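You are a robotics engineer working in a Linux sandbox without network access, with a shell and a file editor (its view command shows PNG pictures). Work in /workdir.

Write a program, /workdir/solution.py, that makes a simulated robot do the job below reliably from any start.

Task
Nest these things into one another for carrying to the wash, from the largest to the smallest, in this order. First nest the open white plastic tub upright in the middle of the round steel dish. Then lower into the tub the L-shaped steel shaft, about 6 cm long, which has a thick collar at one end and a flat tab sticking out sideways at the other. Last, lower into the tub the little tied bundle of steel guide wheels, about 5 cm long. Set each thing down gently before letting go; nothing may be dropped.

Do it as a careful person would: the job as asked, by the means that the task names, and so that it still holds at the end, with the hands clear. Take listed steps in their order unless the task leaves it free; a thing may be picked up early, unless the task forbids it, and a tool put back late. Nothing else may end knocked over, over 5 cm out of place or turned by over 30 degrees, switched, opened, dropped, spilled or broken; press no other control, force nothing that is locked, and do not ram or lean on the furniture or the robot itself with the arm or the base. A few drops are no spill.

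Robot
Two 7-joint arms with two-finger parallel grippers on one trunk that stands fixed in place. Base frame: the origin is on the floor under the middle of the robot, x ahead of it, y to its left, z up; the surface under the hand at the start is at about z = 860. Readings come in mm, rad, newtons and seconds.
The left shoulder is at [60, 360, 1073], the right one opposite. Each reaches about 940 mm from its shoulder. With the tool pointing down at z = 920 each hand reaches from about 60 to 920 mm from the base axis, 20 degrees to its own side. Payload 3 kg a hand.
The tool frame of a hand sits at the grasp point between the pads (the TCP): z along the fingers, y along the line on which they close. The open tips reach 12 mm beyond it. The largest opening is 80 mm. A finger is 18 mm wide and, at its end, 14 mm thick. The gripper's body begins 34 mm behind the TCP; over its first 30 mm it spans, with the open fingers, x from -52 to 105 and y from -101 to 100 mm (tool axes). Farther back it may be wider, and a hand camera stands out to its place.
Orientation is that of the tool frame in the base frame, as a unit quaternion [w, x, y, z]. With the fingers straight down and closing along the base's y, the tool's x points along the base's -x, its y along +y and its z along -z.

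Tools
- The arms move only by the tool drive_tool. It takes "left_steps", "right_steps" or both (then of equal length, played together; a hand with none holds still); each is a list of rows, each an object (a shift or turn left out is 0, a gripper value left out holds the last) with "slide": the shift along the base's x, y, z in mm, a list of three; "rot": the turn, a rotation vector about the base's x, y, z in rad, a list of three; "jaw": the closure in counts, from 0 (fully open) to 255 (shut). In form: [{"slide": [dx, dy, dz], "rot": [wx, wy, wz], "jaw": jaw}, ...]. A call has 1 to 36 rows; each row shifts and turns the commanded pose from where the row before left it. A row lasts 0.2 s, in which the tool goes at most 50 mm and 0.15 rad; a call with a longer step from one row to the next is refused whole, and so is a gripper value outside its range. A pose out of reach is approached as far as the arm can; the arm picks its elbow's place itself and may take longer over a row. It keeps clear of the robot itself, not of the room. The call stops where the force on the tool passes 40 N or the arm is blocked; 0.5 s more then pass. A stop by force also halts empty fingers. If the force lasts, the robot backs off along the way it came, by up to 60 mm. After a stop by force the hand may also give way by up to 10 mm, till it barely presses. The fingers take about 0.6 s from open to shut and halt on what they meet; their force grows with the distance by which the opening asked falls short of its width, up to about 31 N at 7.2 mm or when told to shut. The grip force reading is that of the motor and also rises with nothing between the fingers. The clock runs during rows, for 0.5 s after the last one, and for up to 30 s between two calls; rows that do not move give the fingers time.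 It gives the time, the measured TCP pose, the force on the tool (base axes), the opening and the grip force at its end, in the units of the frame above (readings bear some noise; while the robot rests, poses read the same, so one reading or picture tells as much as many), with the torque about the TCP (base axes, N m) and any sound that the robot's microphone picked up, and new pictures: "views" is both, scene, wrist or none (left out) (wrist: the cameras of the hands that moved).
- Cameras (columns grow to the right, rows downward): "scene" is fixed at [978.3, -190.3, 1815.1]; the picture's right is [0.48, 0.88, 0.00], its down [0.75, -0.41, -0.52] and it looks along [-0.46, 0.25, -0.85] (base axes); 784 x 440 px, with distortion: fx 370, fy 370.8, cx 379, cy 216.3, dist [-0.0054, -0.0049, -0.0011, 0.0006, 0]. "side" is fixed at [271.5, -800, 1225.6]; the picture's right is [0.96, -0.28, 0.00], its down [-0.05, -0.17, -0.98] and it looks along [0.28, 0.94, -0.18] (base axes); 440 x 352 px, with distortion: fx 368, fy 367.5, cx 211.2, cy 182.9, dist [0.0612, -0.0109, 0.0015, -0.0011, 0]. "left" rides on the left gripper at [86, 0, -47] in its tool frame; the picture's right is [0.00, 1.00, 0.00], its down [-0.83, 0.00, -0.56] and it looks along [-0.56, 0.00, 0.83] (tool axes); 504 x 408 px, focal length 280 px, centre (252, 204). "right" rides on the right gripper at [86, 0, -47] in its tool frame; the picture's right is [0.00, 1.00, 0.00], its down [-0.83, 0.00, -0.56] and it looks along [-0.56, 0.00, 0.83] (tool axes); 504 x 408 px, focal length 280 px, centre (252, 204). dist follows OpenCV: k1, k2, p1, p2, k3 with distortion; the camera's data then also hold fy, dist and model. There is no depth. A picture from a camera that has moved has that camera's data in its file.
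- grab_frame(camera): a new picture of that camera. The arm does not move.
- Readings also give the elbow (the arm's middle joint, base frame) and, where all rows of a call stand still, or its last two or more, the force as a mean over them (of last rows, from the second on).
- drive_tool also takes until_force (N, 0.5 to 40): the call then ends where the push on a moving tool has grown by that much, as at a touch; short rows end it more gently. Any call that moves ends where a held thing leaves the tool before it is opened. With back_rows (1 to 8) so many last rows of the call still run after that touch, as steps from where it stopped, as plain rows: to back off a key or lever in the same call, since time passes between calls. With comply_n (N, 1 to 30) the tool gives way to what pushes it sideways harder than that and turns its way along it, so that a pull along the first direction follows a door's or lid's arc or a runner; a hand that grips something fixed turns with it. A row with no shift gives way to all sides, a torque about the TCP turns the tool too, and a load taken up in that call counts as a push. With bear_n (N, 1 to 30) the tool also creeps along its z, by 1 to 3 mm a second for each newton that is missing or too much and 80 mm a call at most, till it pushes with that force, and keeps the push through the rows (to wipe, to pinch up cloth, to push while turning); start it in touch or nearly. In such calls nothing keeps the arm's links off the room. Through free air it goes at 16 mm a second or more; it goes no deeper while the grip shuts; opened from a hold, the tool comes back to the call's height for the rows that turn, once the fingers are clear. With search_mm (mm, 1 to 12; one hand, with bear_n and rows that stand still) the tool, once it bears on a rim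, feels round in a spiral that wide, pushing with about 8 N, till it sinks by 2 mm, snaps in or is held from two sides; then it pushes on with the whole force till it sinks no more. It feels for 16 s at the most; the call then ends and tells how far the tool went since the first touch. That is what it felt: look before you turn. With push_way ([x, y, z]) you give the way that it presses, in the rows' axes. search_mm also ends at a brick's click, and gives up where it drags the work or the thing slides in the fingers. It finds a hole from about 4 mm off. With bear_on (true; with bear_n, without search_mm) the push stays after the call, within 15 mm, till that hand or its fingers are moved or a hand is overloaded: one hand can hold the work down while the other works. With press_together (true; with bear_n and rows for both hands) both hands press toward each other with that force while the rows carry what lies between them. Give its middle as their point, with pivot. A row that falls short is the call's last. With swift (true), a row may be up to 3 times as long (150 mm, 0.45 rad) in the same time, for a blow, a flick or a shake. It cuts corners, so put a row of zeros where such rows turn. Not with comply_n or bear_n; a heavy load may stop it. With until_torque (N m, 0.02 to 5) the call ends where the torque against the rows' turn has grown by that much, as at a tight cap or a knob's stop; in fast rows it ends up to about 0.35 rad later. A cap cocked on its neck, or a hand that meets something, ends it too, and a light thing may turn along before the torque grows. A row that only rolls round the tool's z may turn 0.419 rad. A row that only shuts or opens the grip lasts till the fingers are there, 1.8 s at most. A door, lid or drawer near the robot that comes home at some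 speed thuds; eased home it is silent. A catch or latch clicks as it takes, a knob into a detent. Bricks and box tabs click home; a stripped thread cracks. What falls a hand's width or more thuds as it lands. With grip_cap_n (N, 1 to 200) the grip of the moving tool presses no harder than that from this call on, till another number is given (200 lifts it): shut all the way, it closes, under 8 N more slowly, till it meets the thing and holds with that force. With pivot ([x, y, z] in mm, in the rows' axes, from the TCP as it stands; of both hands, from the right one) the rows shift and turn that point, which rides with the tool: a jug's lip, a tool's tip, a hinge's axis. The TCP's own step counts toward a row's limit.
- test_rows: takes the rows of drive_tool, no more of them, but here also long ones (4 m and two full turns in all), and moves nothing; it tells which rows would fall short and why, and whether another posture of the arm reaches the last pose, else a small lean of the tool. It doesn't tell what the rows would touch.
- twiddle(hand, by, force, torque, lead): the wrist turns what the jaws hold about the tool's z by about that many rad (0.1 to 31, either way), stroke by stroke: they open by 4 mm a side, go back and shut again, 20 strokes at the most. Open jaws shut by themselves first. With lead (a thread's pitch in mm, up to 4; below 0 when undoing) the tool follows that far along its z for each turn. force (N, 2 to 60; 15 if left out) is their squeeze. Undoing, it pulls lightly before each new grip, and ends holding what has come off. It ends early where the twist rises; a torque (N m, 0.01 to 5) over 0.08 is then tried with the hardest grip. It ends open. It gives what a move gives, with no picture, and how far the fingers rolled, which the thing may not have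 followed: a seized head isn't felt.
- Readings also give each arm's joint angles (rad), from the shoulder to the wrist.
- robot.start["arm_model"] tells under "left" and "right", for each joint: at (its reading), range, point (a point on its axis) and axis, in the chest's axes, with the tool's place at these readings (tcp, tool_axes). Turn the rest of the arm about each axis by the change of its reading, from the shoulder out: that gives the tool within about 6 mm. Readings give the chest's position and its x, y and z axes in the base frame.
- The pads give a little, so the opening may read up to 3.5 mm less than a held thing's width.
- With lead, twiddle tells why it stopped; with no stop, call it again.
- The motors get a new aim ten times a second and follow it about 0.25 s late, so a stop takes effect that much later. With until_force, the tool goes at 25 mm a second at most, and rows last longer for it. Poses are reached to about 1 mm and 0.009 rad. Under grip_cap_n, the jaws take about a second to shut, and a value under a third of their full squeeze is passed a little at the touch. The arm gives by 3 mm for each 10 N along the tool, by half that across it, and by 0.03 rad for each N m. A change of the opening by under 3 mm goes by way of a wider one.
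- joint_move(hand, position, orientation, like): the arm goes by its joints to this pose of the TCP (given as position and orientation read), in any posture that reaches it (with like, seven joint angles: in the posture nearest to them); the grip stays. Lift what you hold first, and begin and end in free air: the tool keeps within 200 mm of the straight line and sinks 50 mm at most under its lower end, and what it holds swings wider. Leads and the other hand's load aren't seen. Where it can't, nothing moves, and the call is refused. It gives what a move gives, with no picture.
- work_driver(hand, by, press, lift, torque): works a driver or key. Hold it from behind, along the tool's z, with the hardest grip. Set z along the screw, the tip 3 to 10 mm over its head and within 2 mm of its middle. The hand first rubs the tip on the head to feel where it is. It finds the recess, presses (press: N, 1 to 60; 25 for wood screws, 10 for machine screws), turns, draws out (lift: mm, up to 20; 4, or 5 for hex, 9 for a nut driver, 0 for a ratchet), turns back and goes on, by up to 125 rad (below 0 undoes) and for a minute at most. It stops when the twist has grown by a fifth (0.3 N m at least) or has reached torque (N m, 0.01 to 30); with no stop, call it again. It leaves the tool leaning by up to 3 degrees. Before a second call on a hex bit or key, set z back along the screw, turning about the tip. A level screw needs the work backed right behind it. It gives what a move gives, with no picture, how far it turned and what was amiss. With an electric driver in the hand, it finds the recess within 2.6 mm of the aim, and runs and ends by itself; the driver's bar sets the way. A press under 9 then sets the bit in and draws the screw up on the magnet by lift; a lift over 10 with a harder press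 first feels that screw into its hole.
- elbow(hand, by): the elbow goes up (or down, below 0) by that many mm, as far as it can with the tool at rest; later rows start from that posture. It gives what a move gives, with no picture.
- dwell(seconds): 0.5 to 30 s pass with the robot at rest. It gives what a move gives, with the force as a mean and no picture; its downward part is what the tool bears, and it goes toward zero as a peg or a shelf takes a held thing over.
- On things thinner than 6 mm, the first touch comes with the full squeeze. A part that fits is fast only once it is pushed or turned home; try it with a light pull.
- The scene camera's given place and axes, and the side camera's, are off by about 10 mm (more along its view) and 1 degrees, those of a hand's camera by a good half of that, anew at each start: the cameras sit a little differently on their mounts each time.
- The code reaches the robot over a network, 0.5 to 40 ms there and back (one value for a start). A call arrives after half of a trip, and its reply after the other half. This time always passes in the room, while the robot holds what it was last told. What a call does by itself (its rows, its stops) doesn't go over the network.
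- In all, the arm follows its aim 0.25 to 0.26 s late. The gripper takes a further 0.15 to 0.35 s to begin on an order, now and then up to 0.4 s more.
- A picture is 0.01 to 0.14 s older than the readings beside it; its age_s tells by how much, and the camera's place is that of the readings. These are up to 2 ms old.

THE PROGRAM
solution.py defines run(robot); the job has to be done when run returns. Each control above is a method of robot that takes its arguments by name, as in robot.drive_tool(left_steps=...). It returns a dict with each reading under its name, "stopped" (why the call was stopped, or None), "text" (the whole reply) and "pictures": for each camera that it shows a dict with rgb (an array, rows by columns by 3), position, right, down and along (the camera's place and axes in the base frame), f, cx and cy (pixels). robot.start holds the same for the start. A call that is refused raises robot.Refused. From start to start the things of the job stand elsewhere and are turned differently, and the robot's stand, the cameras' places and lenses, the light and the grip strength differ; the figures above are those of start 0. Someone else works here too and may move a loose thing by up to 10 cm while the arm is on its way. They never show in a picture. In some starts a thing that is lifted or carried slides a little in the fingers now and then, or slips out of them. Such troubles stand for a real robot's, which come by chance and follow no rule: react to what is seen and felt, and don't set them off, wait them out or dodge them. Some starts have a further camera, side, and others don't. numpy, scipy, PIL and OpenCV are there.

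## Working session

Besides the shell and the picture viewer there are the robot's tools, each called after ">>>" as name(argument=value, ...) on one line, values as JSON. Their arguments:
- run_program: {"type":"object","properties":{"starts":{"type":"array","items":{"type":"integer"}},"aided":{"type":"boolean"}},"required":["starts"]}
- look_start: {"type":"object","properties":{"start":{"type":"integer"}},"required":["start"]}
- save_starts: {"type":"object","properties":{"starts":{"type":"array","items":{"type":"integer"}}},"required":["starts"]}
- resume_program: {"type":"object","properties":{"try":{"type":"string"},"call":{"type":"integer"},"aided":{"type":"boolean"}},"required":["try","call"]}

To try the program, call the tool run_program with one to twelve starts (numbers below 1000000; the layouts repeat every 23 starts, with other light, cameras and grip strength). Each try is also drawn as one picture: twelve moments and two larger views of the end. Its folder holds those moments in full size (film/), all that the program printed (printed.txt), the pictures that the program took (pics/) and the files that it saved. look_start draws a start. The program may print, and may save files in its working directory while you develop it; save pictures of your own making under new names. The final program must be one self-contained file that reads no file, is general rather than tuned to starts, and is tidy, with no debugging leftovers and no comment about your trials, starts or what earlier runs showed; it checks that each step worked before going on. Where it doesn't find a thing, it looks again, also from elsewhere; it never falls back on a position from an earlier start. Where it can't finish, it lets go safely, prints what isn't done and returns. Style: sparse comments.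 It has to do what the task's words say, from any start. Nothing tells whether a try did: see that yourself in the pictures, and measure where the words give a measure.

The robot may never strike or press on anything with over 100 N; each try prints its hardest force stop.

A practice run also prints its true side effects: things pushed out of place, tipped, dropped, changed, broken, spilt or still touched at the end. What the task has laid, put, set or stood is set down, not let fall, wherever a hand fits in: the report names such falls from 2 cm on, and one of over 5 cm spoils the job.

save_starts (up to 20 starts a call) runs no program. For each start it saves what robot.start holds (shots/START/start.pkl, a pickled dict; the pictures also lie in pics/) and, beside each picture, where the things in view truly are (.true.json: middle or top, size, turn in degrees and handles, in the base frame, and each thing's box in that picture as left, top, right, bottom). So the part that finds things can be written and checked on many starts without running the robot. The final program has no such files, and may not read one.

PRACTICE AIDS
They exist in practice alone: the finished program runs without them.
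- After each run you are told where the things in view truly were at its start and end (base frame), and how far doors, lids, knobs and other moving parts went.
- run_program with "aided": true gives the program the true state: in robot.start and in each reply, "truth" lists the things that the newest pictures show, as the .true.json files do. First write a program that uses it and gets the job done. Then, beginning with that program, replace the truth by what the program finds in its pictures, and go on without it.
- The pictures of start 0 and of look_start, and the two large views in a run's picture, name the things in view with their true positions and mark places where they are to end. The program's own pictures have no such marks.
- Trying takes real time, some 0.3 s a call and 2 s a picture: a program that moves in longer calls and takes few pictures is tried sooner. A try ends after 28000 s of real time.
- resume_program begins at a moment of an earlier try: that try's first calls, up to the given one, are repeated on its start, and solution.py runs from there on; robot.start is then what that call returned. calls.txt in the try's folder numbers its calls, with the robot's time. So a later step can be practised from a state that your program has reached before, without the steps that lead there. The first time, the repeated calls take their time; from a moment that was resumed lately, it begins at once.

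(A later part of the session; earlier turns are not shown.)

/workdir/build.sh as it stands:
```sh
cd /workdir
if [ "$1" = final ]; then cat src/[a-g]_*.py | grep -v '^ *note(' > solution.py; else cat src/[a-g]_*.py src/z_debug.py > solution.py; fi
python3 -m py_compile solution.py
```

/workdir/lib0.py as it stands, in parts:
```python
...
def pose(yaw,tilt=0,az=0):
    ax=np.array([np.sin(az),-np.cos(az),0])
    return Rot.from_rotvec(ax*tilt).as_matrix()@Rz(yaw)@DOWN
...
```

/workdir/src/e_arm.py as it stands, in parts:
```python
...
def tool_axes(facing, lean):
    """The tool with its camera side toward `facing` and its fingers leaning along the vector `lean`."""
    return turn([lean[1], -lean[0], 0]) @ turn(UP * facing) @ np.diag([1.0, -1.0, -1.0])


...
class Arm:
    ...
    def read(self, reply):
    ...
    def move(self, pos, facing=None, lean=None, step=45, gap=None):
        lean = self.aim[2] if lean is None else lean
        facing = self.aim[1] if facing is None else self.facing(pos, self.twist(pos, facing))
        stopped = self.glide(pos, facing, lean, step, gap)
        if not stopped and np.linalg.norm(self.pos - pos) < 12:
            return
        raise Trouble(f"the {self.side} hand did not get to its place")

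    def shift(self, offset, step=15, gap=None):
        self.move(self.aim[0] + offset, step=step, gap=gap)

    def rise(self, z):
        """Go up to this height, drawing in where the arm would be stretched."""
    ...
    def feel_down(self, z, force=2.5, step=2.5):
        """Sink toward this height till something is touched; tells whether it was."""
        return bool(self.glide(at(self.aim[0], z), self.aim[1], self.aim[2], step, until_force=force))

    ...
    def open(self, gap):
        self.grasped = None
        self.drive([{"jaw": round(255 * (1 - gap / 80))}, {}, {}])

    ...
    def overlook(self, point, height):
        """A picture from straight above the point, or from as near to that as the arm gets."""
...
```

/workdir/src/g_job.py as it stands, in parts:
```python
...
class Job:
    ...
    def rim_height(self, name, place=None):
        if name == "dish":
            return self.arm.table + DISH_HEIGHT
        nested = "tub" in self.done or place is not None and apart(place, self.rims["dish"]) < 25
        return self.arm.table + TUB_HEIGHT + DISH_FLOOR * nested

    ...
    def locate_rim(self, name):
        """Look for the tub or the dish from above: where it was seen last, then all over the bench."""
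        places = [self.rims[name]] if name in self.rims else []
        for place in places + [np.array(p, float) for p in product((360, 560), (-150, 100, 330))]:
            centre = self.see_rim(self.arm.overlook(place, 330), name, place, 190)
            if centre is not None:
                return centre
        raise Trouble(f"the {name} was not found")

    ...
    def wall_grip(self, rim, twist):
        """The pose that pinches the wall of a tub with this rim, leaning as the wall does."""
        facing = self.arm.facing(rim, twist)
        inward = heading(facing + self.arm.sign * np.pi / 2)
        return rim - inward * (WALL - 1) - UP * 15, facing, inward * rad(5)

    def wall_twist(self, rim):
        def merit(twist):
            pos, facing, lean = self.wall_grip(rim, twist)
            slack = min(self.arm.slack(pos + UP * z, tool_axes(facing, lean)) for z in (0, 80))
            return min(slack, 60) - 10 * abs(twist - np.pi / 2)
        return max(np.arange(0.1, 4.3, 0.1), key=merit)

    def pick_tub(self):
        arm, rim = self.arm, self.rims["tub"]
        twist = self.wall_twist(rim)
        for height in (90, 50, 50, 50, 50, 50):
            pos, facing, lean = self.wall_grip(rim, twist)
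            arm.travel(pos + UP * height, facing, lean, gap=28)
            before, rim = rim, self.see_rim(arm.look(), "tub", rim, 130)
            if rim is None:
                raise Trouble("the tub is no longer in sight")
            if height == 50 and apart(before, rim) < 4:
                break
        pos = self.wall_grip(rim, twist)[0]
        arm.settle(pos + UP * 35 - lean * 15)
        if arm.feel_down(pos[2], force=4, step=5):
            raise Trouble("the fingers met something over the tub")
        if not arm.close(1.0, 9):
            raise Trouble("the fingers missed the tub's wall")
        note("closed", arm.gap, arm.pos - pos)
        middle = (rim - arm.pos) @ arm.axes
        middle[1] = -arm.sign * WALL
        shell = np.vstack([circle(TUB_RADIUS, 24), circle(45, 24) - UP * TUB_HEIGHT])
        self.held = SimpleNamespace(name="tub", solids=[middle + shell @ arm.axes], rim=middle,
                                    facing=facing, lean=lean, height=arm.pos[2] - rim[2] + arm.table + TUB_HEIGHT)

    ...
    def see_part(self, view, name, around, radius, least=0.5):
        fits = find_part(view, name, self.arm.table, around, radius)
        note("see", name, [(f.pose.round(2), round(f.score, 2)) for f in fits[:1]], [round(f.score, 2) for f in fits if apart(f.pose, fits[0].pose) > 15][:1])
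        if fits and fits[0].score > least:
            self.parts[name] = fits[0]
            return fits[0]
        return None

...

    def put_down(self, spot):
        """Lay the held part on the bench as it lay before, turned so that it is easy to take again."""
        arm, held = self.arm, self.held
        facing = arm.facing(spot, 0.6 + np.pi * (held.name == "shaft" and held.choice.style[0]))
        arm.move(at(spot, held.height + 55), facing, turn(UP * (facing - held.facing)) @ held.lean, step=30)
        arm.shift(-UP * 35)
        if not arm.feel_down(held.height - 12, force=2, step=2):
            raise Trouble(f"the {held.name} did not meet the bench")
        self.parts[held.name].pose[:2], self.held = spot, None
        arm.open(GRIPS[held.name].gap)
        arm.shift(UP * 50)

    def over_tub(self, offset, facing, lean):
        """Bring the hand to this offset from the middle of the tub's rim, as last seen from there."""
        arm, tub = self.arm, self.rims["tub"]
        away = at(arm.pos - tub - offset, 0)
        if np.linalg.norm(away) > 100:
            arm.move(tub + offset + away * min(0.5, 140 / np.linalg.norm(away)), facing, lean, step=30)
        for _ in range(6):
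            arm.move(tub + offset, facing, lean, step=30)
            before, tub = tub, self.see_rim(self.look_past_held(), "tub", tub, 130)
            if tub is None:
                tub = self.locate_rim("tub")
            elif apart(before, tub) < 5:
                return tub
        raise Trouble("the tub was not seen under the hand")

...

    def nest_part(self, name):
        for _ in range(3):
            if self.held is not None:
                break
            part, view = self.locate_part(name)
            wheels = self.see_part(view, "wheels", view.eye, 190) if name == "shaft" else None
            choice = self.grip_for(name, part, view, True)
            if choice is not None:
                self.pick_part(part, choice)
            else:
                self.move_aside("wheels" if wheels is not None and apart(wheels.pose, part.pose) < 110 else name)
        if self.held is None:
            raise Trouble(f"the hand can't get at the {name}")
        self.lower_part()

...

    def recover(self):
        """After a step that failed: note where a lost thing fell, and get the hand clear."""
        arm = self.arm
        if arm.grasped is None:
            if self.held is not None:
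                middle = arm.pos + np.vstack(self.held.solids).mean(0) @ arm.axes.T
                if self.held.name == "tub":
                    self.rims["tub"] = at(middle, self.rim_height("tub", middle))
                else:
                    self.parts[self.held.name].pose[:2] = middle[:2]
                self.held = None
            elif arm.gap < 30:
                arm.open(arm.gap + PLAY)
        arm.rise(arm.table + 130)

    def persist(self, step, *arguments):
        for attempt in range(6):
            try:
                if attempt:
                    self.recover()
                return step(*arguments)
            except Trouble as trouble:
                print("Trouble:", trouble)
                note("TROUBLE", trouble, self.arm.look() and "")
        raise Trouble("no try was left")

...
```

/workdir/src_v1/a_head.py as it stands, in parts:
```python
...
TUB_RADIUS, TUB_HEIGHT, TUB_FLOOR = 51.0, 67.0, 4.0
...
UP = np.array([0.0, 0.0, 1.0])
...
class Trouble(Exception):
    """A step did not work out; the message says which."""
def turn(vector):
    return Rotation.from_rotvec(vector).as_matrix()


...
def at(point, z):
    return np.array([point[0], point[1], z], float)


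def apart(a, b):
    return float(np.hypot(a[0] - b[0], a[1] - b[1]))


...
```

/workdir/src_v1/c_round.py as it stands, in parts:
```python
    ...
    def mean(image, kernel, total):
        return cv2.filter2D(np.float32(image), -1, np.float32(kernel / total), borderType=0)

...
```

```bash
cd /workdir && python3 - <<'E'
p='src/g_job.py'; s=open(p).read()
def sub(old,new,cnt=1):
    global s
    assert s.count(old)>=1,old
    s=s.replace(old,new,cnt)
sub('''        places = [self.rims[name]] if name in self.rims else []
        for place in places + [np''','''        places = [self.rims[known] for known in dict.fromkeys((name, "dish")) if known in self.rims]
        for place in places + [np''')
sub('''        twist = self.wall_twist(rim)
        for height in (90, 50, 50, 50, 50, 50):
            pos, facing, lean = self.wall_grip(rim, twist)
''','''        for height in (90, 50, 50, 50, 50, 50):
            twist = self.wall_twist(rim)
            pos, facing, lean = self.wall_grip(rim, twist)
''')
sub('''                raise Trouble("the tub is no longer in sight")
            if height == 50 and apart(before, rim) < 4:
                break
''','''                rim = self.locate_rim("tub")
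            elif height == 50 and apart(before, rim) < 4:
                break
        else:
            raise Trouble("the tub was not seen under the hand")
''')
i=s.index("    def put_down(self"); j=s.index("    def over_tub(")
s=s[:i]+'''    def put_down(self, spot):
        """Set the held thing on the bench as it was before, turned so that it is easy to take again."""
        arm, held = self.arm, self.held
        facing = arm.facing(spot, 0.6 + np.pi * (held.name == "shaft" and held.choice.style[0]))
        lean = turn(UP * (facing - held.facing)) @ held.lean
        middle = tool_axes(facing, lean) @ np.vstack(held.solids).mean(0)
        arm.move(at(spot - middle[:2], held.height + 90), facing, lean, step=30)
        arm.shift(-UP * 60)
        if not arm.feel_down(held.height - 12, force=2, step=2):
            raise Trouble(f"the {held.name} did not meet the bench")
        self.leave_held()
        arm.open(arm.gap + 12)
        arm.shift(UP * 50)

    def leave_held(self):
        """The held thing is to be looked for under the hand from now on."""
        middle = self.arm.pos + self.arm.axes @ np.vstack(self.held.solids).mean(0)
        if self.held.name == "tub":
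            self.rims["tub"] = at(middle, self.rim_height("tub", middle))
        else:
            self.parts[self.held.name].pose[:2] = middle[:2]
        self.held = None

'''+s[j:]
i=s.index("    def recover(self"); j=s.index("    def persist(")
s=s[:i]+'''    def recover(self):
        """Get the hand clear after a step that failed."""
        arm = self.arm
        if arm.grasped is None:
            if self.held is not None:
                self.leave_held()
            arm.open(min(80, arm.gap + 8))
        arm.rise(arm.table + 130)

'''+s[j:]
sub('''    def nest_part(self, name):
''','''    def fell_in(self, name):
        """Whether the part left the fingers over the tub's mouth and shows nowhere around the tub."""
        tub = self.rims["tub"]
        if self.held is not None or name not in self.parts or apart(self.parts[name].pose, tub) > TUB_RADIUS:
            return False
        return self.see_part(self.arm.overlook(tub, 260), name, tub, 190) is None

    def nest_part(self, name):
        if self.fell_in(name):
            print(f"The {name} fell into the tub.")
            return
''')
open(p,'w').write(s)
E
sh build.sh && echo ok
```

```text
ok
```

>>> run_program(starts=[201,202,203,204,205,206,207,208,209,210,211,212], aided=true)

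```text
start 201: the program ran to its end; ended at 140 s after 95 calls; force stops 0; side effects: none; picture: runs/011_start201/film.png
truly, at the start (base frame, mm): screw tub middle [325.0, -115.0, 894.0], turned -113.0 degrees; steel parts dish middle [322.0, 244.0, 881.0], turned -59.0 degrees; flag shaft middle [854.0, -174.0, 869.0], turned -9.0 degrees; tied guide wheels middle [785.0, -170.0, 875.0], turned 97.0 degrees; bagged timing belt middle [627.0, -359.0, 865.0], turned 6.0 degrees; bagged timing belt middle [659.0, -277.0, 863.0], turned -22.0 degrees; lifting lever middle [579.0, 421.0, 1044.0], turned to 0.0 degrees (shut 0.0, open 30.0); bagged timing belt middle [620.0, -230.0, 865.0], turned 16.0 degrees; bagged timing belt top middle [681.0, -360.0, 863.0], turned to 0.0 degrees (shut 0.0, open 70.0); bagged timing belt top middle [703.0, -299.0, 862.0], turned to 0.0 degrees (shut 0.0, open 70.0); bagged timing belt top middle [667.0, -216.0, 863.0], turned to 0.0 degrees (shut 0.0, open 70.0); bagged timing belt top middle [736.0, -349.0, 862.0], turned to -0.0 degrees (shut 0.0, open 70.0); bagged timing belt middle [616.0, -158.0, 867.0], turned -11.0 degrees; bagged timing belt top middle [668.0, -165.0, 866.0], turned to 0.0 degrees (shut 0.0, open 70.0); bagged timing belt top middle [751.0, -311.0, 861.0], turned to -0.0 degrees (shut 0.0, open 70.0); bagged timing belt top middle [713.0, -204.0, 861.0], turned to -0.0 degrees (shut 0.0, open 70.0)
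truly, at the end (base frame, mm): screw tub middle [321.0, 245.0, 908.0], turned -40.0 degrees; steel parts dish middle [322.0, 244.0, 881.0], turned -59.0 degrees; flag shaft middle [320.0, 259.0, 887.0], turned 39.0 degrees; tied guide wheels middle [331.0, 232.0, 893.0], turned 38.0 degrees; lifting lever middle [579.0, 421.0, 1044.0], turned to 0.0 degrees (shut 0.0, open 30.0); gauge spindle middle [589.0, 485.0, 998.0], slid to -0.0 (shut 0.0, open 30.0); gauge zero key middle [580.0, 485.0, 985.0], slid to -0.0 (shut 0.0, open 2.0)
truly, parts that move: lifting lever turns from 0 (shut) to 30 (open) degrees: 0 at the start, 0 to 0 on the way, 0 at the end; bagged timing belt top turns from 0 (shut) to 70 (open) degrees: 0 at the start, 0 to 0 on the way, 0 at the end; bagged timing belt top turns from 0 (shut) to 70 (open) degrees: 0 at the start, 0 to 0 on the way, 0 at the end; bagged timing belt top turns from 0 (shut) to 70 (open) degrees: 0 at the start, 0 to 0 on the way, 0 at the end; bagged timing belt top turns from 0 (shut) to 70 (open) degrees: -0 at the start, -0 to -0 on the way, -0 at the end; bagged timing belt top turns from 0 (shut) to 70 (open) degrees: 0 at the start, 0 to 0 on the way, 0 at the end; bagged timing belt top turns from 0 (shut) to 70 (open) degrees: -0 at the start, -0 to -0 on the way, -0 at the end; bagged timing belt top turns from 0 (shut) to 70 (open) degrees: -0 at the start, -0 to -0 on the way, -0 at the end

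start 202: the program ran to its end; ended at 152 s after 106 calls; force stops 0; side effects: none; picture: runs/011_start202/film.png
truly, at the start (base frame, mm): screw tub middle [456.0, 20.0, 894.0], turned -157.0 degrees; steel parts dish middle [387.0, 389.0, 881.0], turned 140.0 degrees; flag shaft middle [854.0, -74.0, 869.0], turned -9.0 degrees; tied guide wheels middle [758.0, -89.0, 875.0], turned 96.0 degrees; lifting lever middle [579.0, 521.0, 1044.0], turned to 0.0 degrees (shut 0.0, open 30.0); bagged adjusting bolt middle [673.0, 112.0, 865.0], turned -7.0 degrees; bagged guide strips middle [706.0, 169.0, 864.0], turned 14.0 degrees; long adjusting screw middle [658.0, 44.0, 866.0], turned -33.0 degrees; bagged adjusting bolt top middle [711.0, 109.0, 863.0], turned to 0.3 degrees (shut 0.0, open 70.0); socket screw middle [720.0, 131.0, 862.0], turned 157.0 degrees; round spring post middle [678.0, 66.0, 862.0], turned -174.0 degrees; round spring post middle [692.0, 79.0, 862.0], turned 171.0 degrees; short adjusting bolt middle [658.0, 36.0, 864.0], turned -25.0 degrees; bagged timing belt middle [620.0, -130.0, 865.0], turned 16.0 degrees; long adjusting screw middle [678.0, 60.0, 863.0], turned -173.0 degrees; bagged guide strips top middle [745.0, 181.0, 862.0], turned to 0.0 degrees (shut 0.0, open 70.0)
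truly, at the end (base frame, mm): screw tub middle [387.0, 390.0, 908.0], turned -127.0 degrees; steel parts dish middle [387.0, 389.0, 881.0], turned 140.0 degrees; flag shaft middle [392.0, 404.0, 887.0], turned 42.0 degrees; tied guide wheels middle [409.0, 373.0, 891.0], turned 48.0 degrees; lifting lever middle [579.0, 521.0, 1044.0], turned to 0.0 degrees (shut 0.0, open 30.0); gauge zero key middle [580.0, 585.0, 985.0], slid to -0.0 (shut 0.0, open 2.0); gauge spindle middle [589.0, 585.0, 998.0], slid to -0.0 (shut 0.0, open 30.0); height gauge middle [615.0, 585.0, 967.0], turned -90.0 degrees; bagged adjusting bolt middle [673.0, 112.0, 865.0], turned -7.0 degrees; bagged guide strips middle [706.0, 169.0, 864.0], turned 14.0 degrees
truly, parts that move: lifting lever turns from 0 (shut) to 30 (open) degrees: 0 at the start, 0 to 0 on the way, 0 at the end; bagged adjusting bolt top turns from 0 (shut) to 70 (open) degrees: 0.3 at the start, 0.3 to 0.3 on the way, 0.3 at the end; bagged guide strips top turns from 0 (shut) to 70 (open) degrees: 0 at the start, 0 to 0 on the way, 0 at the end; bagged timing belt top turns from 0 (shut) to 70 (open) degrees: 0 at the start, 0 to 0 on the way, 0 at the end; bagged timing belt top turns from 0 (shut) to 70 (open) degrees: 0.5 at the start, 0.5 to 0.5 on the way, 0.5 at the end; bagged timing belt top turns from 0 (shut) to 70 (open) degrees: 0 at the start, 0 to 0 on the way, 0 at the end; bagged timing belt top turns from 0 (shut) to 70 (open) degrees: 0 at the start, 0 to 0 on the way, 0 at the end; gauge spindle slides from 0 (shut) to 30 (open) mm: -0 at the start, -0 to -0 on the way, -0 at the end

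start 203: the program ran to its end; ended at 161 s after 105 calls; force stops 0; side effects: none; picture: runs/011_start203/film.png
truly, at the start (base frame, mm): screw tub middle [553.0, -76.0, 894.0], turned -93.0 degrees; steel parts dish middle [466.0, 191.0, 881.0], turned 85.0 degrees; flag shaft middle [954.0, -124.0, 869.0], turned -9.0 degrees; tied guide wheels middle [885.0, -120.0, 875.0], turned 97.0 degrees; lifting lever middle [679.0, 471.0, 1044.0], turned to 0.0 degrees (shut 0.0, open 30.0); gauge spindle middle [689.0, 535.0, 998.0], slid to -0.0 (shut 0.0, open 30.0); bagged timing belt middle [720.0, -180.0, 865.0], turned 16.0 degrees; bagged adjusting bolt middle [773.0, 62.0, 865.0], turned -7.0 degrees; bagged timing belt middle [727.0, -309.0, 865.0], turned 6.0 degrees; bagged guide strips middle [806.0, 119.0, 864.0], turned 14.0 degrees; bagged timing belt middle [716.0, -108.0, 867.0], turned -11.0 degrees; bagged timing belt middle [759.0, -227.0, 863.0], turned -22.0 degrees; long adjusting screw middle [758.0, -6.0, 866.0], turned -33.0 degrees; round spring post middle [778.0, 16.0, 862.0], turned -174.0 degrees; short adjusting bolt middle [758.0, -14.0, 864.0], turned -25.0 degrees; round spring post middle [792.0, 29.0, 862.0], turned 171.0 degrees
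truly, at the end (base frame, mm): screw tub middle [465.0, 190.0, 908.0], turned -68.0 degrees; steel parts dish middle [466.0, 191.0, 881.0], turned 85.0 degrees; flag shaft middle [479.0, 183.0, 895.0], turned 23.0 degrees; tied guide wheels middle [464.0, 216.0, 893.0], turned 8.0 degrees; lifting lever middle [679.0, 471.0, 1044.0], turned to 0.0 degrees (shut 0.0, open 30.0); bagged adjusting bolt middle [773.0, 62.0, 865.0], turned -7.0 degrees; gauge spindle middle [689.0, 535.0, 998.0], slid to -0.0 (shut 0.0, open 30.0); long adjusting screw middle [758.0, -6.0, 866.0], turned -33.0 degrees; short adjusting bolt middle [758.0, -14.0, 864.0], turned -25.0 degrees; short adjusting bolt middle [740.0, -40.0, 863.0], turned -112.0 degrees
truly, parts that move: lifting lever turns from 0 (shut) to 30 (open) degrees: 0 at the start, 0 to 0 on the way, 0 at the end; gauge spindle slides from 0 (shut) to 30 (open) mm: -0 at the start, -0 to -0 on the way, -0 at the end; bagged timing belt top turns from 0 (shut) to 70 (open) degrees: 0 at the start, 0 to 0 on the way, 0 at the end; gauge zero key slides from 0 (shut) to 2 (open) mm: -0 at the start, -0 to -0 on the way, -0 at the end; bagged timing belt top turns from 0 (shut) to 70 (open) degrees: 0 at the start, 0 to 0 on the way, 0 at the end; bagged timing belt top turns from 0 (shut) to 70 (open) degrees: 0 at the start, 0 to 0 on the way, 0 at the end; bagged timing belt top turns from 0 (shut) to 70 (open) degrees: 0 at the start, 0 to 0 on the way, 0 at the end; bagged timing belt top turns from 0 (shut) to 70 (open) degrees: -0 at the start, -0 to -0 on the way, -0 at the end
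Trouble: the shaft was not found

start 204: the program ran to its end; ended at 126 s after 93 calls; force stops 0; side effects: none; picture: runs/011_start204/film.png
truly, at the start (base frame, mm): screw tub middle [424.0, -53.0, 894.0], turned -30.0 degrees; steel parts dish middle [442.0, 182.0, 881.0], turned 92.0 degrees; flag shaft middle [904.0, -124.0, 869.0], turned -9.0 degrees; tied guide wheels middle [835.0, -120.0, 875.0], turned 97.0 degrees; lifting lever middle [629.0, 471.0, 1044.0], turned to 0.0 degrees (shut 0.0, open 30.0); bagged timing belt middle [677.0, -309.0, 865.0], turned 6.0 degrees; gauge spindle middle [639.0, 535.0, 998.0], slid to -0.0 (shut 0.0, open 30.0); bagged timing belt middle [670.0, -180.0, 865.0], turned 16.0 degrees; bagged timing belt top middle [731.0, -310.0, 863.0], turned to 0.0 degrees (shut 0.0, open 70.0); bagged timing belt middle [709.0, -227.0, 863.0], turned -22.0 degrees; bagged guide strips middle [756.0, 119.0, 864.0], turned 14.0 degrees; bagged timing belt top middle [753.0, -249.0, 862.0], turned to 0.0 degrees (shut 0.0, open 70.0); bagged timing belt top middle [717.0, -166.0, 863.0], turned to 0.0 degrees (shut 0.0, open 70.0); bagged pink foam middle [828.0, 203.0, 871.0], turned -92.0 degrees; bagged guide strips top middle [795.0, 131.0, 862.0], turned to 0.0 degrees (shut 0.0, open 70.0); bagged adjusting bolt middle [723.0, 62.0, 865.0], turned -7.0 degrees
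truly, at the end (base frame, mm): screw tub middle [443.0, 181.0, 908.0], turned -15.0 degrees; steel parts dish middle [442.0, 182.0, 881.0], turned 92.0 degrees; flag shaft middle [451.0, 193.0, 885.0], turned 26.0 degrees; tied guide wheels middle [438.0, 207.0, 895.0], turned 11.0 degrees; lifting lever middle [629.0, 471.0, 1044.0], turned to 0.0 degrees (shut 0.0, open 30.0); gauge spindle middle [639.0, 535.0, 998.0], slid to -0.0 (shut 0.0, open 30.0); bagged adjusting bolt middle [723.0, 62.0, 865.0], turned -7.0 degrees; long adjusting screw middle [708.0, -6.0, 866.0], turned -33.0 degrees; short adjusting bolt middle [708.0, -14.0, 864.0], turned -25.0 degrees; short adjusting bolt middle [690.0, -40.0, 863.0], turned -112.0 degrees; bagged guide strips middle [756.0, 119.0, 864.0], turned 14.0 degrees; round spring post middle [728.0, 16.0, 862.0], turned -174.0 degrees; socket screw middle [705.0, -28.0, 862.0], turned 113.0 degrees; hex spring post middle [696.0, -47.0, 863.0], turned -109.0 degrees; socket screw middle [702.0, -41.0, 865.0], turned 71.0 degrees; long adjusting screw middle [728.0, 10.0, 863.0], turned -173.0 degrees
truly, parts that move: lifting lever turns from 0 (shut) to 30 (open) degrees: 0 at the start, 0 to 0 on the way, 0 at the end; gauge spindle slides from 0 (shut) to 30 (open) mm: -0 at the start, -0 to -0 on the way, -0 at the end; bagged timing belt top turns from 0 (shut) to 70 (open) degrees: 0 at the start, 0 to 0 on the way, 0 at the end; bagged timing belt top turns from 0 (shut) to 70 (open) degrees: 0 at the start, 0 to 0 on the way, 0 at the end; bagged timing belt top turns from 0 (shut) to 70 (open) degrees: 0 at the start, 0 to 0 on the way, 0 at the end; bagged guide strips top turns from 0 (shut) to 70 (open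) degrees: 0 at the start, 0 to 0 on the way, 0 at the end; bagged timing belt top turns from 0 (shut) to 70 (open) degrees: -0 at the start, -0 to -0 on the way, -0 at the end; bagged timing belt top turns from 0 (shut) to 70 (open) degrees: 0 at the start, 0 to 0 on the way, 0 at the end

start 205: the program ran to its end; ended at 125 s after 92 calls; force stops 0; side effects: none; picture: runs/011_start205/film.png
truly, at the start (base frame, mm): screw tub middle [411.0, -65.0, 894.0], turned -127.0 degrees; steel parts dish middle [445.0, 131.0, 881.0], turned -64.0 degrees; flag shaft middle [904.0, -124.0, 869.0], turned -9.0 degrees; tied guide wheels middle [835.0, -120.0, 875.0], turned 97.0 degrees; lifting lever middle [629.0, 471.0, 1044.0], turned to 0.0 degrees (shut 0.0, open 30.0); bagged timing belt middle [677.0, -309.0, 865.0], turned 6.0 degrees; bagged timing belt middle [670.0, -180.0, 865.0], turned 16.0 degrees; gauge spindle middle [639.0, 535.0, 998.0], slid to -0.0 (shut 0.0, open 30.0); gauge zero key middle [630.0, 535.0, 985.0], slid to -0.0 (shut 0.0, open 2.0); bagged timing belt middle [709.0, -227.0, 863.0], turned -22.0 degrees; bagged timing belt top middle [731.0, -310.0, 863.0], turned to 0.0 degrees (shut 0.0, open 70.0); bagged timing belt middle [666.0, -108.0, 867.0], turned -11.0 degrees; bagged timing belt top middle [717.0, -166.0, 863.0], turned to 0.0 degrees (shut 0.0, open 70.0); bagged adjusting bolt middle [723.0, 62.0, 865.0], turned -7.0 degrees; bagged timing belt top middle [753.0, -249.0, 862.0], turned to 0.0 degrees (shut 0.0, open 70.0); bagged timing belt top middle [718.0, -115.0, 866.0], turned to 0.0 degrees (shut 0.0, open 70.0)
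truly, at the end (base frame, mm): screw tub middle [445.0, 128.0, 908.0], turned -115.0 degrees; steel parts dish middle [445.0, 131.0, 881.0], turned -64.0 degrees; flag shaft middle [453.0, 141.0, 885.0], turned 26.0 degrees; tied guide wheels middle [443.0, 152.0, 895.0], turned 7.0 degrees; lifting lever middle [629.0, 471.0, 1044.0], turned to 0.0 degrees (shut 0.0, open 30.0); bagged adjusting bolt middle [723.0, 62.0, 865.0], turned -7.0 degrees; long adjusting screw middle [708.0, -6.0, 866.0], turned -33.0 degrees; gauge spindle middle [639.0, 535.0, 998.0], slid to -0.0 (shut 0.0, open 30.0); short adjusting bolt middle [708.0, -14.0, 864.0], turned -25.0 degrees; short adjusting bolt middle [690.0, -40.0, 863.0], turned -112.0 degrees; gauge zero key middle [630.0, 535.0, 985.0], slid to -0.0 (shut 0.0, open 2.0); hex spring post middle [696.0, -47.0, 863.0], turned -109.0 degrees; socket screw middle [702.0, -41.0, 865.0], turned 71.0 degrees; round spring post middle [728.0, 16.0, 862.0], turned -174.0 degrees; long adjusting screw middle [728.0, 10.0, 863.0], turned -173.0 degrees; bagged guide strips middle [756.0, 119.0, 864.0], turned 14.0 degrees
truly, parts that move: lifting lever turns from 0 (shut) to 30 (open) degrees: 0 at the start, 0 to 0 on the way, 0 at the end; gauge spindle slides from 0 (shut) to 30 (open) mm: -0 at the start, -0 to -0 on the way, -0 at the end; gauge zero key slides from 0 (shut) to 2 (open) mm: -0 at the start, -0 to -0 on the way, -0 at the end; bagged timing belt top turns from 0 (shut) to 70 (open) degrees: 0 at the start, 0 to 0 on the way, 0 at the end; bagged timing belt top turns from 0 (shut) to 70 (open) degrees: 0 at the start, 0 to 0 on the way, 0 at the end; bagged timing belt top turns from 0 (shut) to 70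 (open) degrees: 0 at the start, 0 to 0 on the way, 0 at the end; bagged timing belt top turns from 0 (shut) to 70 (open) degrees: 0 at the start, 0 to 0 on the way, 0 at the end; bagged timing belt top turns from 0 (shut) to 70 (open) degrees: 0 at the start, 0 to 0 on the way, 0 at the end

start 206: the program ran to its end; ended at 135 s after 99 calls; force stops 0; side effects: none; picture: runs/011_start206/film.png
truly, at the start (base frame, mm): screw tub middle [507.0, 131.0, 894.0], turned -18.0 degrees; steel parts dish middle [325.0, 222.0, 881.0], turned 178.0 degrees; flag shaft middle [904.0, -174.0, 869.0], turned -9.0 degrees; tied guide wheels middle [835.0, -170.0, 875.0], turned 97.0 degrees; lifting lever middle [629.0, 421.0, 1044.0], turned to 0.0 degrees (shut 0.0, open 30.0); gauge spindle middle [639.0, 485.0, 998.0], slid to -0.0 (shut 0.0, open 30.0); bagged timing belt middle [670.0, -230.0, 865.0], turned 16.0 degrees; bagged timing belt middle [666.0, -158.0, 867.0], turned -11.0 degrees; bagged timing belt top middle [717.0, -216.0, 863.0], turned to 0.0 degrees (shut 0.0, open 70.0); bagged timing belt middle [709.0, -277.0, 863.0], turned -22.0 degrees; bagged timing belt top middle [718.0, -165.0, 866.0], turned to 0.0 degrees (shut 0.0, open 70.0); height gauge middle [665.0, 485.0, 967.0], turned -90.0 degrees; bagged timing belt middle [677.0, -359.0, 865.0], turned 6.0 degrees; bagged guide strips middle [756.0, 69.0, 864.0], turned 14.0 degrees; bagged adjusting bolt middle [723.0, 12.0, 865.0], turned -7.0 degrees; hex spring post middle [696.0, -97.0, 863.0], turned -109.0 degrees
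truly, at the end (base frame, mm): screw tub middle [324.0, 222.0, 908.0], turned -2.0 degrees; steel parts dish middle [325.0, 222.0, 881.0], turned 178.0 degrees; flag shaft middle [329.0, 235.0, 885.0], turned 39.0 degrees; tied guide wheels middle [315.0, 247.0, 895.0], turned 21.0 degrees; lifting lever middle [629.0, 421.0, 1044.0], turned to 0.0 degrees (shut 0.0, open 30.0); gauge spindle middle [639.0, 485.0, 998.0], slid to -0.0 (shut 0.0, open 30.0)
truly, parts that move: lifting lever turns from 0 (shut) to 30 (open) degrees: 0 at the start, 0 to 0 on the way, 0 at the end; gauge spindle slides from 0 (shut) to 30 (open) mm: -0 at the start, -0 to -0 on the way, -0 at the end; bagged timing belt top turns from 0 (shut) to 70 (open) degrees: 0 at the start, 0 to 0 on the way, 0 at the end; bagged timing belt top turns from 0 (shut) to 70 (open) degrees: 0 at the start, 0 to 0 on the way, 0 at the end; bagged timing belt top turns from 0 (shut) to 70 (open) degrees: 0 at the start, 0 to 0 on the way, 0 at the end; gauge zero key slides from 0 (shut) to 2 (open) mm: -0 at the start, -0 to -0 on the way, -0 at the end; bagged adjusting bolt top turns from 0 (shut) to 70 (open) degrees: 0.3 at the start, 0.3 to 0.3 on the way, 0.3 at the end; bagged guide strips top turns from 0 (shut) to 70 (open) degrees: 0 at the start, 0 to 0 on the way, 0 at the end

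start 207: the program ran to its end; ended at 130 s after 94 calls; force stops 0; side effects: none; picture: runs/011_start207/film.png
truly, at the start (base frame, mm): screw tub middle [425.0, -8.0, 894.0], turned 23.0 degrees; steel parts dish middle [347.0, 283.0, 881.0], turned -86.0 degrees; flag shaft middle [904.0, -74.0, 869.0], turned -9.0 degrees; tied guide wheels middle [835.0, -70.0, 875.0], turned 97.0 degrees; lifting lever middle [629.0, 521.0, 1044.0], turned to 0.0 degrees (shut 0.0, open 30.0); gauge spindle middle [639.0, 585.0, 998.0], slid to -0.0 (shut 0.0, open 30.0); bagged timing belt middle [670.0, -130.0, 865.0], turned 16.0 degrees; bagged timing belt middle [677.0, -258.0, 865.0], turned 6.0 degrees; bagged timing belt middle [709.0, -177.0, 863.0], turned -22.0 degrees; bagged guide strips middle [756.0, 169.0, 864.0], turned 14.0 degrees; bagged timing belt top middle [717.0, -116.0, 863.0], turned to 0.0 degrees (shut 0.0, open 70.0); bagged timing belt top middle [731.0, -260.0, 863.0], turned to 0.0 degrees (shut 0.0, open 70.0); bagged pink foam middle [828.0, 253.0, 871.0], turned -92.0 degrees; bagged timing belt top middle [753.0, -199.0, 862.0], turned to 0.0 degrees (shut 0.0, open 70.0); bagged timing belt middle [666.0, -58.0, 867.0], turned -11.0 degrees; height gauge middle [665.0, 585.0, 967.0], turned -90.0 degrees
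truly, at the end (base frame, mm): screw tub middle [348.0, 283.0, 908.0], turned 44.0 degrees; steel parts dish middle [347.0, 283.0, 881.0], turned -86.0 degrees; flag shaft middle [349.0, 295.0, 885.0], turned 39.0 degrees; tied guide wheels middle [340.0, 310.0, 895.0], turned 22.0 degrees; lifting lever middle [629.0, 521.0, 1044.0], turned to 0.0 degrees (shut 0.0, open 30.0); gauge spindle middle [639.0, 585.0, 998.0], slid to -0.0 (shut 0.0, open 30.0)
truly, parts that move: lifting lever turns from 0 (shut) to 30 (open) degrees: 0 at the start, 0 to 0 on the way, 0 at the end; gauge spindle slides from 0 (shut) to 30 (open) mm: -0 at the start, -0 to -0 on the way, -0 at the end; bagged timing belt top turns from 0 (shut) to 70 (open) degrees: 0 at the start, 0 to 0 on the way, 0 at the end; bagged timing belt top turns from 0 (shut) to 70 (open) degrees: 0 at the start, 0 to 0 on the way, 0 at the end; bagged timing belt top turns from 0 (shut) to 70 (open) degrees: 0 at the start, 0 to 0 on the way, 0 at the end; bagged timing belt top turns from 0 (shut) to 70 (open) degrees: 0 at the start, 0 to 0 on the way, 0 at the end; bagged timing belt top turns from 0 (shut) to 70 (open) degrees: -0 at the start, -0 to -0 on the way, -0 at the end; bagged timing belt top turns from 0 (shut) to 70 (open) degrees: -0 at the start, -0 to -0 on the way, -0 at the end

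start 208: the program ran to its end; ended at 151 s after 101 calls; force stops 0; side effects: none; picture: runs/011_start208/film.png
truly, at the start (base frame, mm): screw tub middle [395.0, -57.0, 894.0], turned 85.0 degrees; steel parts dish middle [521.0, 312.0, 881.0], turned 101.0 degrees; flag shaft middle [904.0, -74.0, 869.0], turned -9.0 degrees; tied guide wheels middle [835.0, -70.0, 875.0], turned 97.0 degrees; lifting lever middle [629.0, 521.0, 1044.0], turned to 0.0 degrees (shut 0.0, open 30.0); bagged timing belt middle [670.0, -130.0, 865.0], turned 16.0 degrees; bagged timing belt middle [666.0, -58.0, 867.0], turned -11.0 degrees; bagged timing belt middle [677.0, -259.0, 865.0], turned 6.0 degrees; bagged timing belt middle [709.0, -177.0, 863.0], turned -22.0 degrees; bagged timing belt top middle [717.0, -116.0, 863.0], turned to 0.0 degrees (shut 0.0, open 70.0); bagged timing belt top middle [718.0, -65.0, 866.0], turned to 0.0 degrees (shut 0.0, open 70.0); gauge spindle middle [639.0, 585.0, 998.0], slid to -0.0 (shut 0.0, open 30.0); bagged timing belt top middle [731.0, -260.0, 863.0], turned to 0.0 degrees (shut 0.0, open 70.0); bagged timing belt top middle [753.0, -199.0, 862.0], turned to 0.0 degrees (shut 0.0, open 70.0); hex spring post middle [696.0, 3.0, 863.0], turned -109.0 degrees; short adjusting bolt middle [690.0, 10.0, 863.0], turned -112.0 degrees
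truly, at the end (base frame, mm): screw tub middle [520.0, 312.0, 908.0], turned 97.0 degrees; steel parts dish middle [521.0, 312.0, 881.0], turned 101.0 degrees; flag shaft middle [509.0, 309.0, 885.0], turned -166.0 degrees; tied guide wheels middle [517.0, 297.0, 895.0], turned -7.0 degrees; lifting lever middle [629.0, 521.0, 1044.0], turned to 0.0 degrees (shut 0.0, open 30.0); bagged adjusting bolt middle [723.0, 112.0, 865.0], turned -7.0 degrees; bagged guide strips middle [756.0, 169.0, 864.0], turned 14.0 degrees; gauge spindle middle [639.0, 585.0, 998.0], slid to -0.0 (shut 0.0, open 30.0); long adjusting screw middle [708.0, 44.0, 866.0], turned -33.0 degrees; socket screw middle [770.0, 131.0, 862.0], turned 157.0 degrees; round spring post middle [728.0, 66.0, 862.0], turned -174.0 degrees; bagged guide strips top middle [795.0, 181.0, 862.0], turned to 0.0 degrees (shut 0.0, open 70.0); short adjusting bolt middle [708.0, 36.0, 864.0], turned -25.0 degrees; round spring post middle [742.0, 79.0, 862.0], turned 171.0 degrees; long adjusting screw middle [728.0, 60.0, 863.0], turned -173.0 degrees; hex spring post middle [750.0, 72.0, 863.0], turned -9.0 degrees
truly, parts that move: lifting lever turns from 0 (shut) to 30 (open) degrees: 0 at the start, 0 to 0 on the way, 0 at the end; bagged timing belt top turns from 0 (shut) to 70 (open) degrees: 0 at the start, 0 to 0 on the way, 0 at the end; bagged timing belt top turns from 0 (shut) to 70 (open) degrees: 0 at the start, 0 to 0 on the way, 0 at the end; gauge spindle slides from 0 (shut) to 30 (open) mm: -0 at the start, -0 to -0 on the way, -0 at the end; bagged timing belt top turns from 0 (shut) to 70 (open) degrees: 0 at the start, 0 to 0 on the way, 0 at the end; bagged timing belt top turns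 from 0 (shut) to 70 (open) degrees: 0 at the start, 0 to 0 on the way, 0 at the end; bagged timing belt top turns from 0 (shut) to 70 (open) degrees: 0 at the start, 0 to 0 on the way, 0 at the end; bagged adjusting bolt top turns from 0 (shut) to 70 (open) degrees: 0.3 at the start, 0.3 to 0.3 on the way, 0.3 at the end
Trouble: the right hand did not get to its place

start 209: the program ran to its end; ended at 130 s after 93 calls; force stops 0; side effects: none; picture: runs/011_start209/film.png
truly, at the start (base frame, mm): screw tub middle [379.0, -155.0, 894.0], turned 173.0 degrees; steel parts dish middle [479.0, 142.0, 881.0], turned -50.0 degrees; flag shaft middle [904.0, -174.0, 869.0], turned -9.0 degrees; tied guide wheels middle [835.0, -170.0, 875.0], turned 97.0 degrees; lifting lever middle [629.0, 421.0, 1044.0], turned to 0.0 degrees (shut 0.0, open 30.0); bagged adjusting bolt middle [723.0, 12.0, 865.0], turned -7.0 degrees; bagged guide strips middle [756.0, 69.0, 864.0], turned 14.0 degrees; long adjusting screw middle [708.0, -56.0, 866.0], turned -33.0 degrees; round spring post middle [728.0, -34.0, 862.0], turned -174.0 degrees; short adjusting bolt middle [708.0, -64.0, 864.0], turned -25.0 degrees; round spring post middle [742.0, -21.0, 862.0], turned 171.0 degrees; socket screw middle [770.0, 32.0, 862.0], turned 157.0 degrees; long adjusting screw middle [728.0, -40.0, 863.0], turned -173.0 degrees; hex spring post middle [750.0, -28.0, 863.0], turned -9.0 degrees; short adjusting bolt middle [690.0, -90.0, 863.0], turned -112.0 degrees; socket screw middle [705.0, -78.0, 862.0], turned 113.0 degrees
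truly, at the end (base frame, mm): screw tub middle [478.0, 140.0, 908.0], turned -93.0 degrees; steel parts dish middle [479.0, 142.0, 881.0], turned -50.0 degrees; flag shaft middle [479.0, 153.0, 887.0], turned 23.0 degrees; tied guide wheels middle [484.0, 124.0, 893.0], turned 22.0 degrees; lifting lever middle [629.0, 421.0, 1044.0], turned to 0.0 degrees (shut 0.0, open 30.0); bagged adjusting bolt middle [723.0, 12.0, 865.0], turned -7.0 degrees; long adjusting screw middle [708.0, -56.0, 866.0], turned -33.0 degrees; bagged guide strips middle [756.0, 69.0, 864.0], turned 14.0 degrees; gauge zero key middle [629.0, 485.0, 985.0], slid to -0.0 (shut 0.0, open 2.0); short adjusting bolt middle [708.0, -64.0, 864.0], turned -25.0 degrees; gauge spindle middle [639.0, 485.0, 998.0], slid to -0.0 (shut 0.0, open 30.0); short adjusting bolt middle [690.0, -90.0, 863.0], turned -112.0 degrees; round spring post middle [728.0, -34.0, 862.0], turned -174.0 degrees; round spring post middle [742.0, -21.0, 862.0], turned 171.0 degrees; long adjusting screw middle [728.0, -40.0, 863.0], turned -173.0 degrees; socket screw middle [705.0, -78.0, 862.0], turned 113.0 degrees
truly, parts that move: lifting lever turns from 0 (shut) to 30 (open) degrees: 0 at the start, 0 to 0 on the way, 0 at the end; bagged timing belt top turns from 0 (shut) to 70 (open) degrees: 0 at the start, 0 to 0 on the way, 0 at the end; bagged timing belt top turns from 0 (shut) to 70 (open) degrees: 0 at the start, 0 to 0 on the way, 0 at the end; bagged timing belt top turns from 0 (shut) to 70 (open) degrees: -0 at the start, -0 to -0 on the way, -0 at the end; gauge spindle slides from 0 (shut) to 30 (open) mm: -0 at the start, -0 to -0 on the way, -0 at the end; gauge zero key slides from 0 (shut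) to 2 (open) mm: -0 at the start, -0 to -0 on the way, -0 at the end; bagged adjusting bolt top turns from 0 (shut) to 70 (open) degrees: 0.3 at the start, 0.3 to 0.3 on the way, 0.3 at the end; bagged timing belt top turns from 0 (shut) to 70 (open) degrees: 0 at the start, 0 to 0 on the way, 0 at the end

start 210: the program ran to its end; ended at 128 s after 89 calls; force stops 0; side effects: none; picture: runs/011_start210/film.png
truly, at the start (base frame, mm): screw tub middle [458.0, -45.0, 894.0], turned 91.0 degrees; steel parts dish middle [412.0, 289.0, 881.0], turned -85.0 degrees; flag shaft middle [904.0, -124.0, 869.0], turned -9.0 degrees; tied guide wheels middle [835.0, -120.0, 875.0], turned 97.0 degrees; lifting lever middle [629.0, 471.0, 1044.0], turned to 0.0 degrees (shut 0.0, open 30.0); bagged timing belt middle [670.0, -180.0, 865.0], turned 16.0 degrees; bagged timing belt middle [666.0, -108.0, 867.0], turned -11.0 degrees; bagged timing belt middle [709.0, -227.0, 863.0], turned -22.0 degrees; bagged timing belt top middle [717.0, -166.0, 863.0], turned to 0.0 degrees (shut 0.0, open 70.0); bagged timing belt middle [677.0, -309.0, 865.0], turned 6.0 degrees; bagged timing belt top middle [718.0, -115.0, 866.0], turned to 0.0 degrees (shut 0.0, open 70.0); bagged timing belt top middle [753.0, -249.0, 862.0], turned to 0.0 degrees (shut 0.0, open 70.0); bagged timing belt top middle [731.0, -310.0, 863.0], turned to 0.0 degrees (shut 0.0, open 70.0); bagged timing belt top middle [764.0, -154.0, 861.0], turned to -0.0 degrees (shut 0.0, open 70.0); socket screw middle [707.0, -53.0, 862.0], turned 83.0 degrees; hex spring post middle [696.0, -47.0, 863.0], turned -109.0 degrees
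truly, at the end (base frame, mm): screw tub middle [413.0, 287.0, 908.0], turned 115.0 degrees; steel parts dish middle [412.0, 289.0, 881.0], turned -85.0 degrees; flag shaft middle [414.0, 302.0, 887.0], turned 36.0 degrees; tied guide wheels middle [423.0, 272.0, 893.0], turned 34.0 degrees; lifting lever middle [629.0, 471.0, 1044.0], turned to 0.0 degrees (shut 0.0, open 30.0); gauge zero key middle [630.0, 535.0, 985.0], slid to -0.0 (shut 0.0, open 2.0); gauge spindle middle [639.0, 535.0, 998.0], slid to -0.0 (shut 0.0, open 30.0); height gauge middle [665.0, 535.0, 967.0], turned -90.0 degrees; bagged adjusting bolt middle [723.0, 62.0, 865.0], turned -7.0 degrees; bagged guide strips middle [756.0, 119.0, 864.0], turned 14.0 degrees
truly, parts that move: lifting lever turns from 0 (shut) to 30 (open) degrees: 0 at the start, 0 to 0 on the way, 0 at the end; bagged timing belt top turns from 0 (shut) to 70 (open) degrees: 0 at the start, 0 to 0 on the way, 0 at the end; bagged timing belt top turns from 0 (shut) to 70 (open) degrees: 0 at the start, 0 to 0 on the way, 0 at the end; bagged timing belt top turns from 0 (shut) to 70 (open) degrees: 0 at the start, 0 to 0 on the way, 0 at the end; bagged timing belt top turns from 0 (shut) to 70 (open) degrees: 0 at the start, 0 to 0 on the way, 0 at the end; bagged timing belt top turns from 0 (shut) to 70 (open) degrees: -0 at the start, -0 to -0 on the way, -0 at the end; bagged timing belt top turns from 0 (shut) to 70 (open) degrees: 0 at the start, 0 to 0 on the way, 0 at the end; gauge spindle slides from 0 (shut) to 30 (open) mm: -0 at the start, -0 to -0 on the way, -0 at the end

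start 211: the program ran to its end; ended at 133 s after 94 calls; force stops 0; side effects: none; picture: runs/011_start211/film.png
truly, at the start (base frame, mm): screw tub middle [357.0, -113.0, 894.0], turned 112.0 degrees; steel parts dish middle [399.0, 113.0, 881.0], turned 169.0 degrees; flag shaft middle [854.0, -124.0, 869.0], turned -9.0 degrees; tied guide wheels middle [785.0, -120.0, 875.0], turned 97.0 degrees; bagged timing belt middle [627.0, -309.0, 865.0], turned 6.0 degrees; bagged timing belt top middle [681.0, -310.0, 863.0], turned to 0.0 degrees (shut 0.0, open 70.0); bagged timing belt middle [659.0, -227.0, 863.0], turned -22.0 degrees; bagged timing belt top middle [703.0, -249.0, 862.0], turned to 0.0 degrees (shut 0.0, open 70.0); bagged timing belt top middle [736.0, -299.0, 862.0], turned to -0.0 degrees (shut 0.0, open 70.0); bagged timing belt middle [620.0, -180.0, 865.0], turned 16.0 degrees; bagged timing belt top middle [751.0, -261.0, 861.0], turned to -0.0 degrees (shut 0.0, open 70.0); bagged adjusting bolt middle [673.0, 62.0, 865.0], turned -7.0 degrees; bagged timing belt top middle [667.0, -166.0, 863.0], turned to 0.0 degrees (shut 0.0, open 70.0); lifting lever middle [579.0, 471.0, 1044.0], turned to 0.0 degrees (shut 0.0, open 30.0); long adjusting screw middle [658.0, -6.0, 866.0], turned -33.0 degrees; small harness plug middle [806.0, -269.0, 870.0], turned -170.0 degrees
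truly, at the end (base frame, mm): screw tub middle [398.0, 115.0, 908.0], turned -77.0 degrees; steel parts dish middle [399.0, 113.0, 881.0], turned 169.0 degrees; flag shaft middle [400.0, 128.0, 885.0], turned 26.0 degrees; tied guide wheels middle [395.0, 141.0, 895.0], turned 10.0 degrees; lifting lever middle [579.0, 471.0, 1044.0], turned to 0.0 degrees (shut 0.0, open 30.0); gauge spindle middle [589.0, 535.0, 998.0], slid to -0.0 (shut 0.0, open 30.0); bagged adjusting bolt middle [673.0, 62.0, 865.0], turned -7.0 degrees; long adjusting screw middle [658.0, -6.0, 866.0], turned -33.0 degrees; short adjusting bolt middle [658.0, -14.0, 864.0], turned -25.0 degrees; short adjusting bolt middle [640.0, -40.0, 863.0], turned -112.0 degrees; socket screw middle [655.0, -28.0, 862.0], turned 113.0 degrees; hex spring post middle [646.0, -47.0, 863.0], turned -109.0 degrees; round spring post middle [678.0, 16.0, 862.0], turned -174.0 degrees; socket screw middle [652.0, -41.0, 865.0], turned 71.0 degrees; bagged guide strips middle [706.0, 119.0, 864.0], turned 14.0 degrees; long adjusting screw middle [678.0, 10.0, 863.0], turned -173.0 degrees
truly, parts that move: bagged timing belt top turns from 0 (shut) to 70 (open) degrees: 0 at the start, 0 to 0 on the way, 0 at the end; bagged timing belt top turns from 0 (shut) to 70 (open) degrees: 0 at the start, 0 to 0 on the way, 0 at the end; bagged timing belt top turns from 0 (shut) to 70 (open) degrees: -0 at the start, -0 to -0 on the way, -0 at the end; bagged timing belt top turns from 0 (shut) to 70 (open) degrees: -0 at the start, -0 to -0 on the way, -0 at the end; bagged timing belt top turns from 0 (shut) to 70 (open) degrees: 0 at the start, 0 to 0 on the way, 0 at the end; lifting lever turns from 0 (shut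) to 30 (open) degrees: 0 at the start, 0 to 0 on the way, 0 at the end; gauge spindle slides from 0 (shut) to 30 (open) mm: -0 at the start, -0 to -0 on the way, -0 at the end; bagged timing belt top turns from 0 (shut) to 70 (open) degrees: 0 at the start, 0 to 0 on the way, 0 at the end

start 212: the program ran to its end; ended at 130 s after 91 calls; force stops 0; side effects: none; picture: runs/011_start212/film.png
truly, at the start (base frame, mm): screw tub middle [458.0, 21.0, 894.0], turned -30.0 degrees; steel parts dish middle [347.0, 201.0, 881.0], turned 105.0 degrees; flag shaft middle [904.0, -124.0, 869.0], turned -9.0 degrees; tied guide wheels middle [835.0, -120.0, 875.0], turned 97.0 degrees; lifting lever middle [629.0, 471.0, 1044.0], turned to 0.0 degrees (shut 0.0, open 30.0); bagged timing belt middle [677.0, -308.0, 865.0], turned 6.0 degrees; bagged timing belt middle [670.0, -180.0, 865.0], turned 16.0 degrees; bagged timing belt middle [709.0, -227.0, 863.0], turned -22.0 degrees; bagged timing belt top middle [731.0, -310.0, 863.0], turned to 0.0 degrees (shut 0.0, open 70.0); bagged guide strips middle [756.0, 119.0, 864.0], turned 14.0 degrees; gauge spindle middle [639.0, 535.0, 998.0], slid to -0.0 (shut 0.0, open 30.0); bagged timing belt top middle [717.0, -166.0, 863.0], turned to 0.0 degrees (shut 0.0, open 70.0); bagged adjusting bolt middle [723.0, 62.0, 865.0], turned -7.0 degrees; bagged timing belt top middle [753.0, -249.0, 862.0], turned to 0.0 degrees (shut 0.0, open 70.0); bagged timing belt middle [666.0, -108.0, 867.0], turned -11.0 degrees; bagged guide strips top middle [795.0, 131.0, 862.0], turned to 0.0 degrees (shut 0.0, open 70.0)
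truly, at the end (base frame, mm): screw tub middle [348.0, 199.0, 908.0], turned -12.0 degrees; steel parts dish middle [347.0, 201.0, 881.0], turned 105.0 degrees; flag shaft middle [349.0, 212.0, 885.0], turned 36.0 degrees; tied guide wheels middle [342.0, 224.0, 895.0], turned 18.0 degrees; lifting lever middle [629.0, 471.0, 1044.0], turned to 0.0 degrees (shut 0.0, open 30.0); gauge spindle middle [639.0, 535.0, 998.0], slid to -0.0 (shut 0.0, open 30.0)
truly, parts that move: lifting lever turns from 0 (shut) to 30 (open) degrees: 0 at the start, 0 to 0 on the way, 0 at the end; bagged timing belt top turns from 0 (shut) to 70 (open) degrees: 0 at the start, 0 to 0 on the way, 0 at the end; gauge spindle slides from 0 (shut) to 30 (open) mm: -0 at the start, -0 to -0 on the way, -0 at the end; bagged timing belt top turns from 0 (shut) to 70 (open) degrees: 0 at the start, 0 to 0 on the way, 0 at the end; bagged timing belt top turns from 0 (shut) to 70 (open) degrees: 0 at the start, 0 to 0 on the way, 0 at the end; bagged guide strips top turns from 0 (shut) to 70 (open) degrees: 0 at the start, 0 to 0 on the way, 0 at the end; bagged timing belt top turns from 0 (shut) to 70 (open) degrees: 0 at the start, 0 to 0 on the way, 0 at the end; bagged timing belt top turns from 0 (shut) to 70 (open) degrees: -0 at the start, -0 to -0 on the way, -0 at the end
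```

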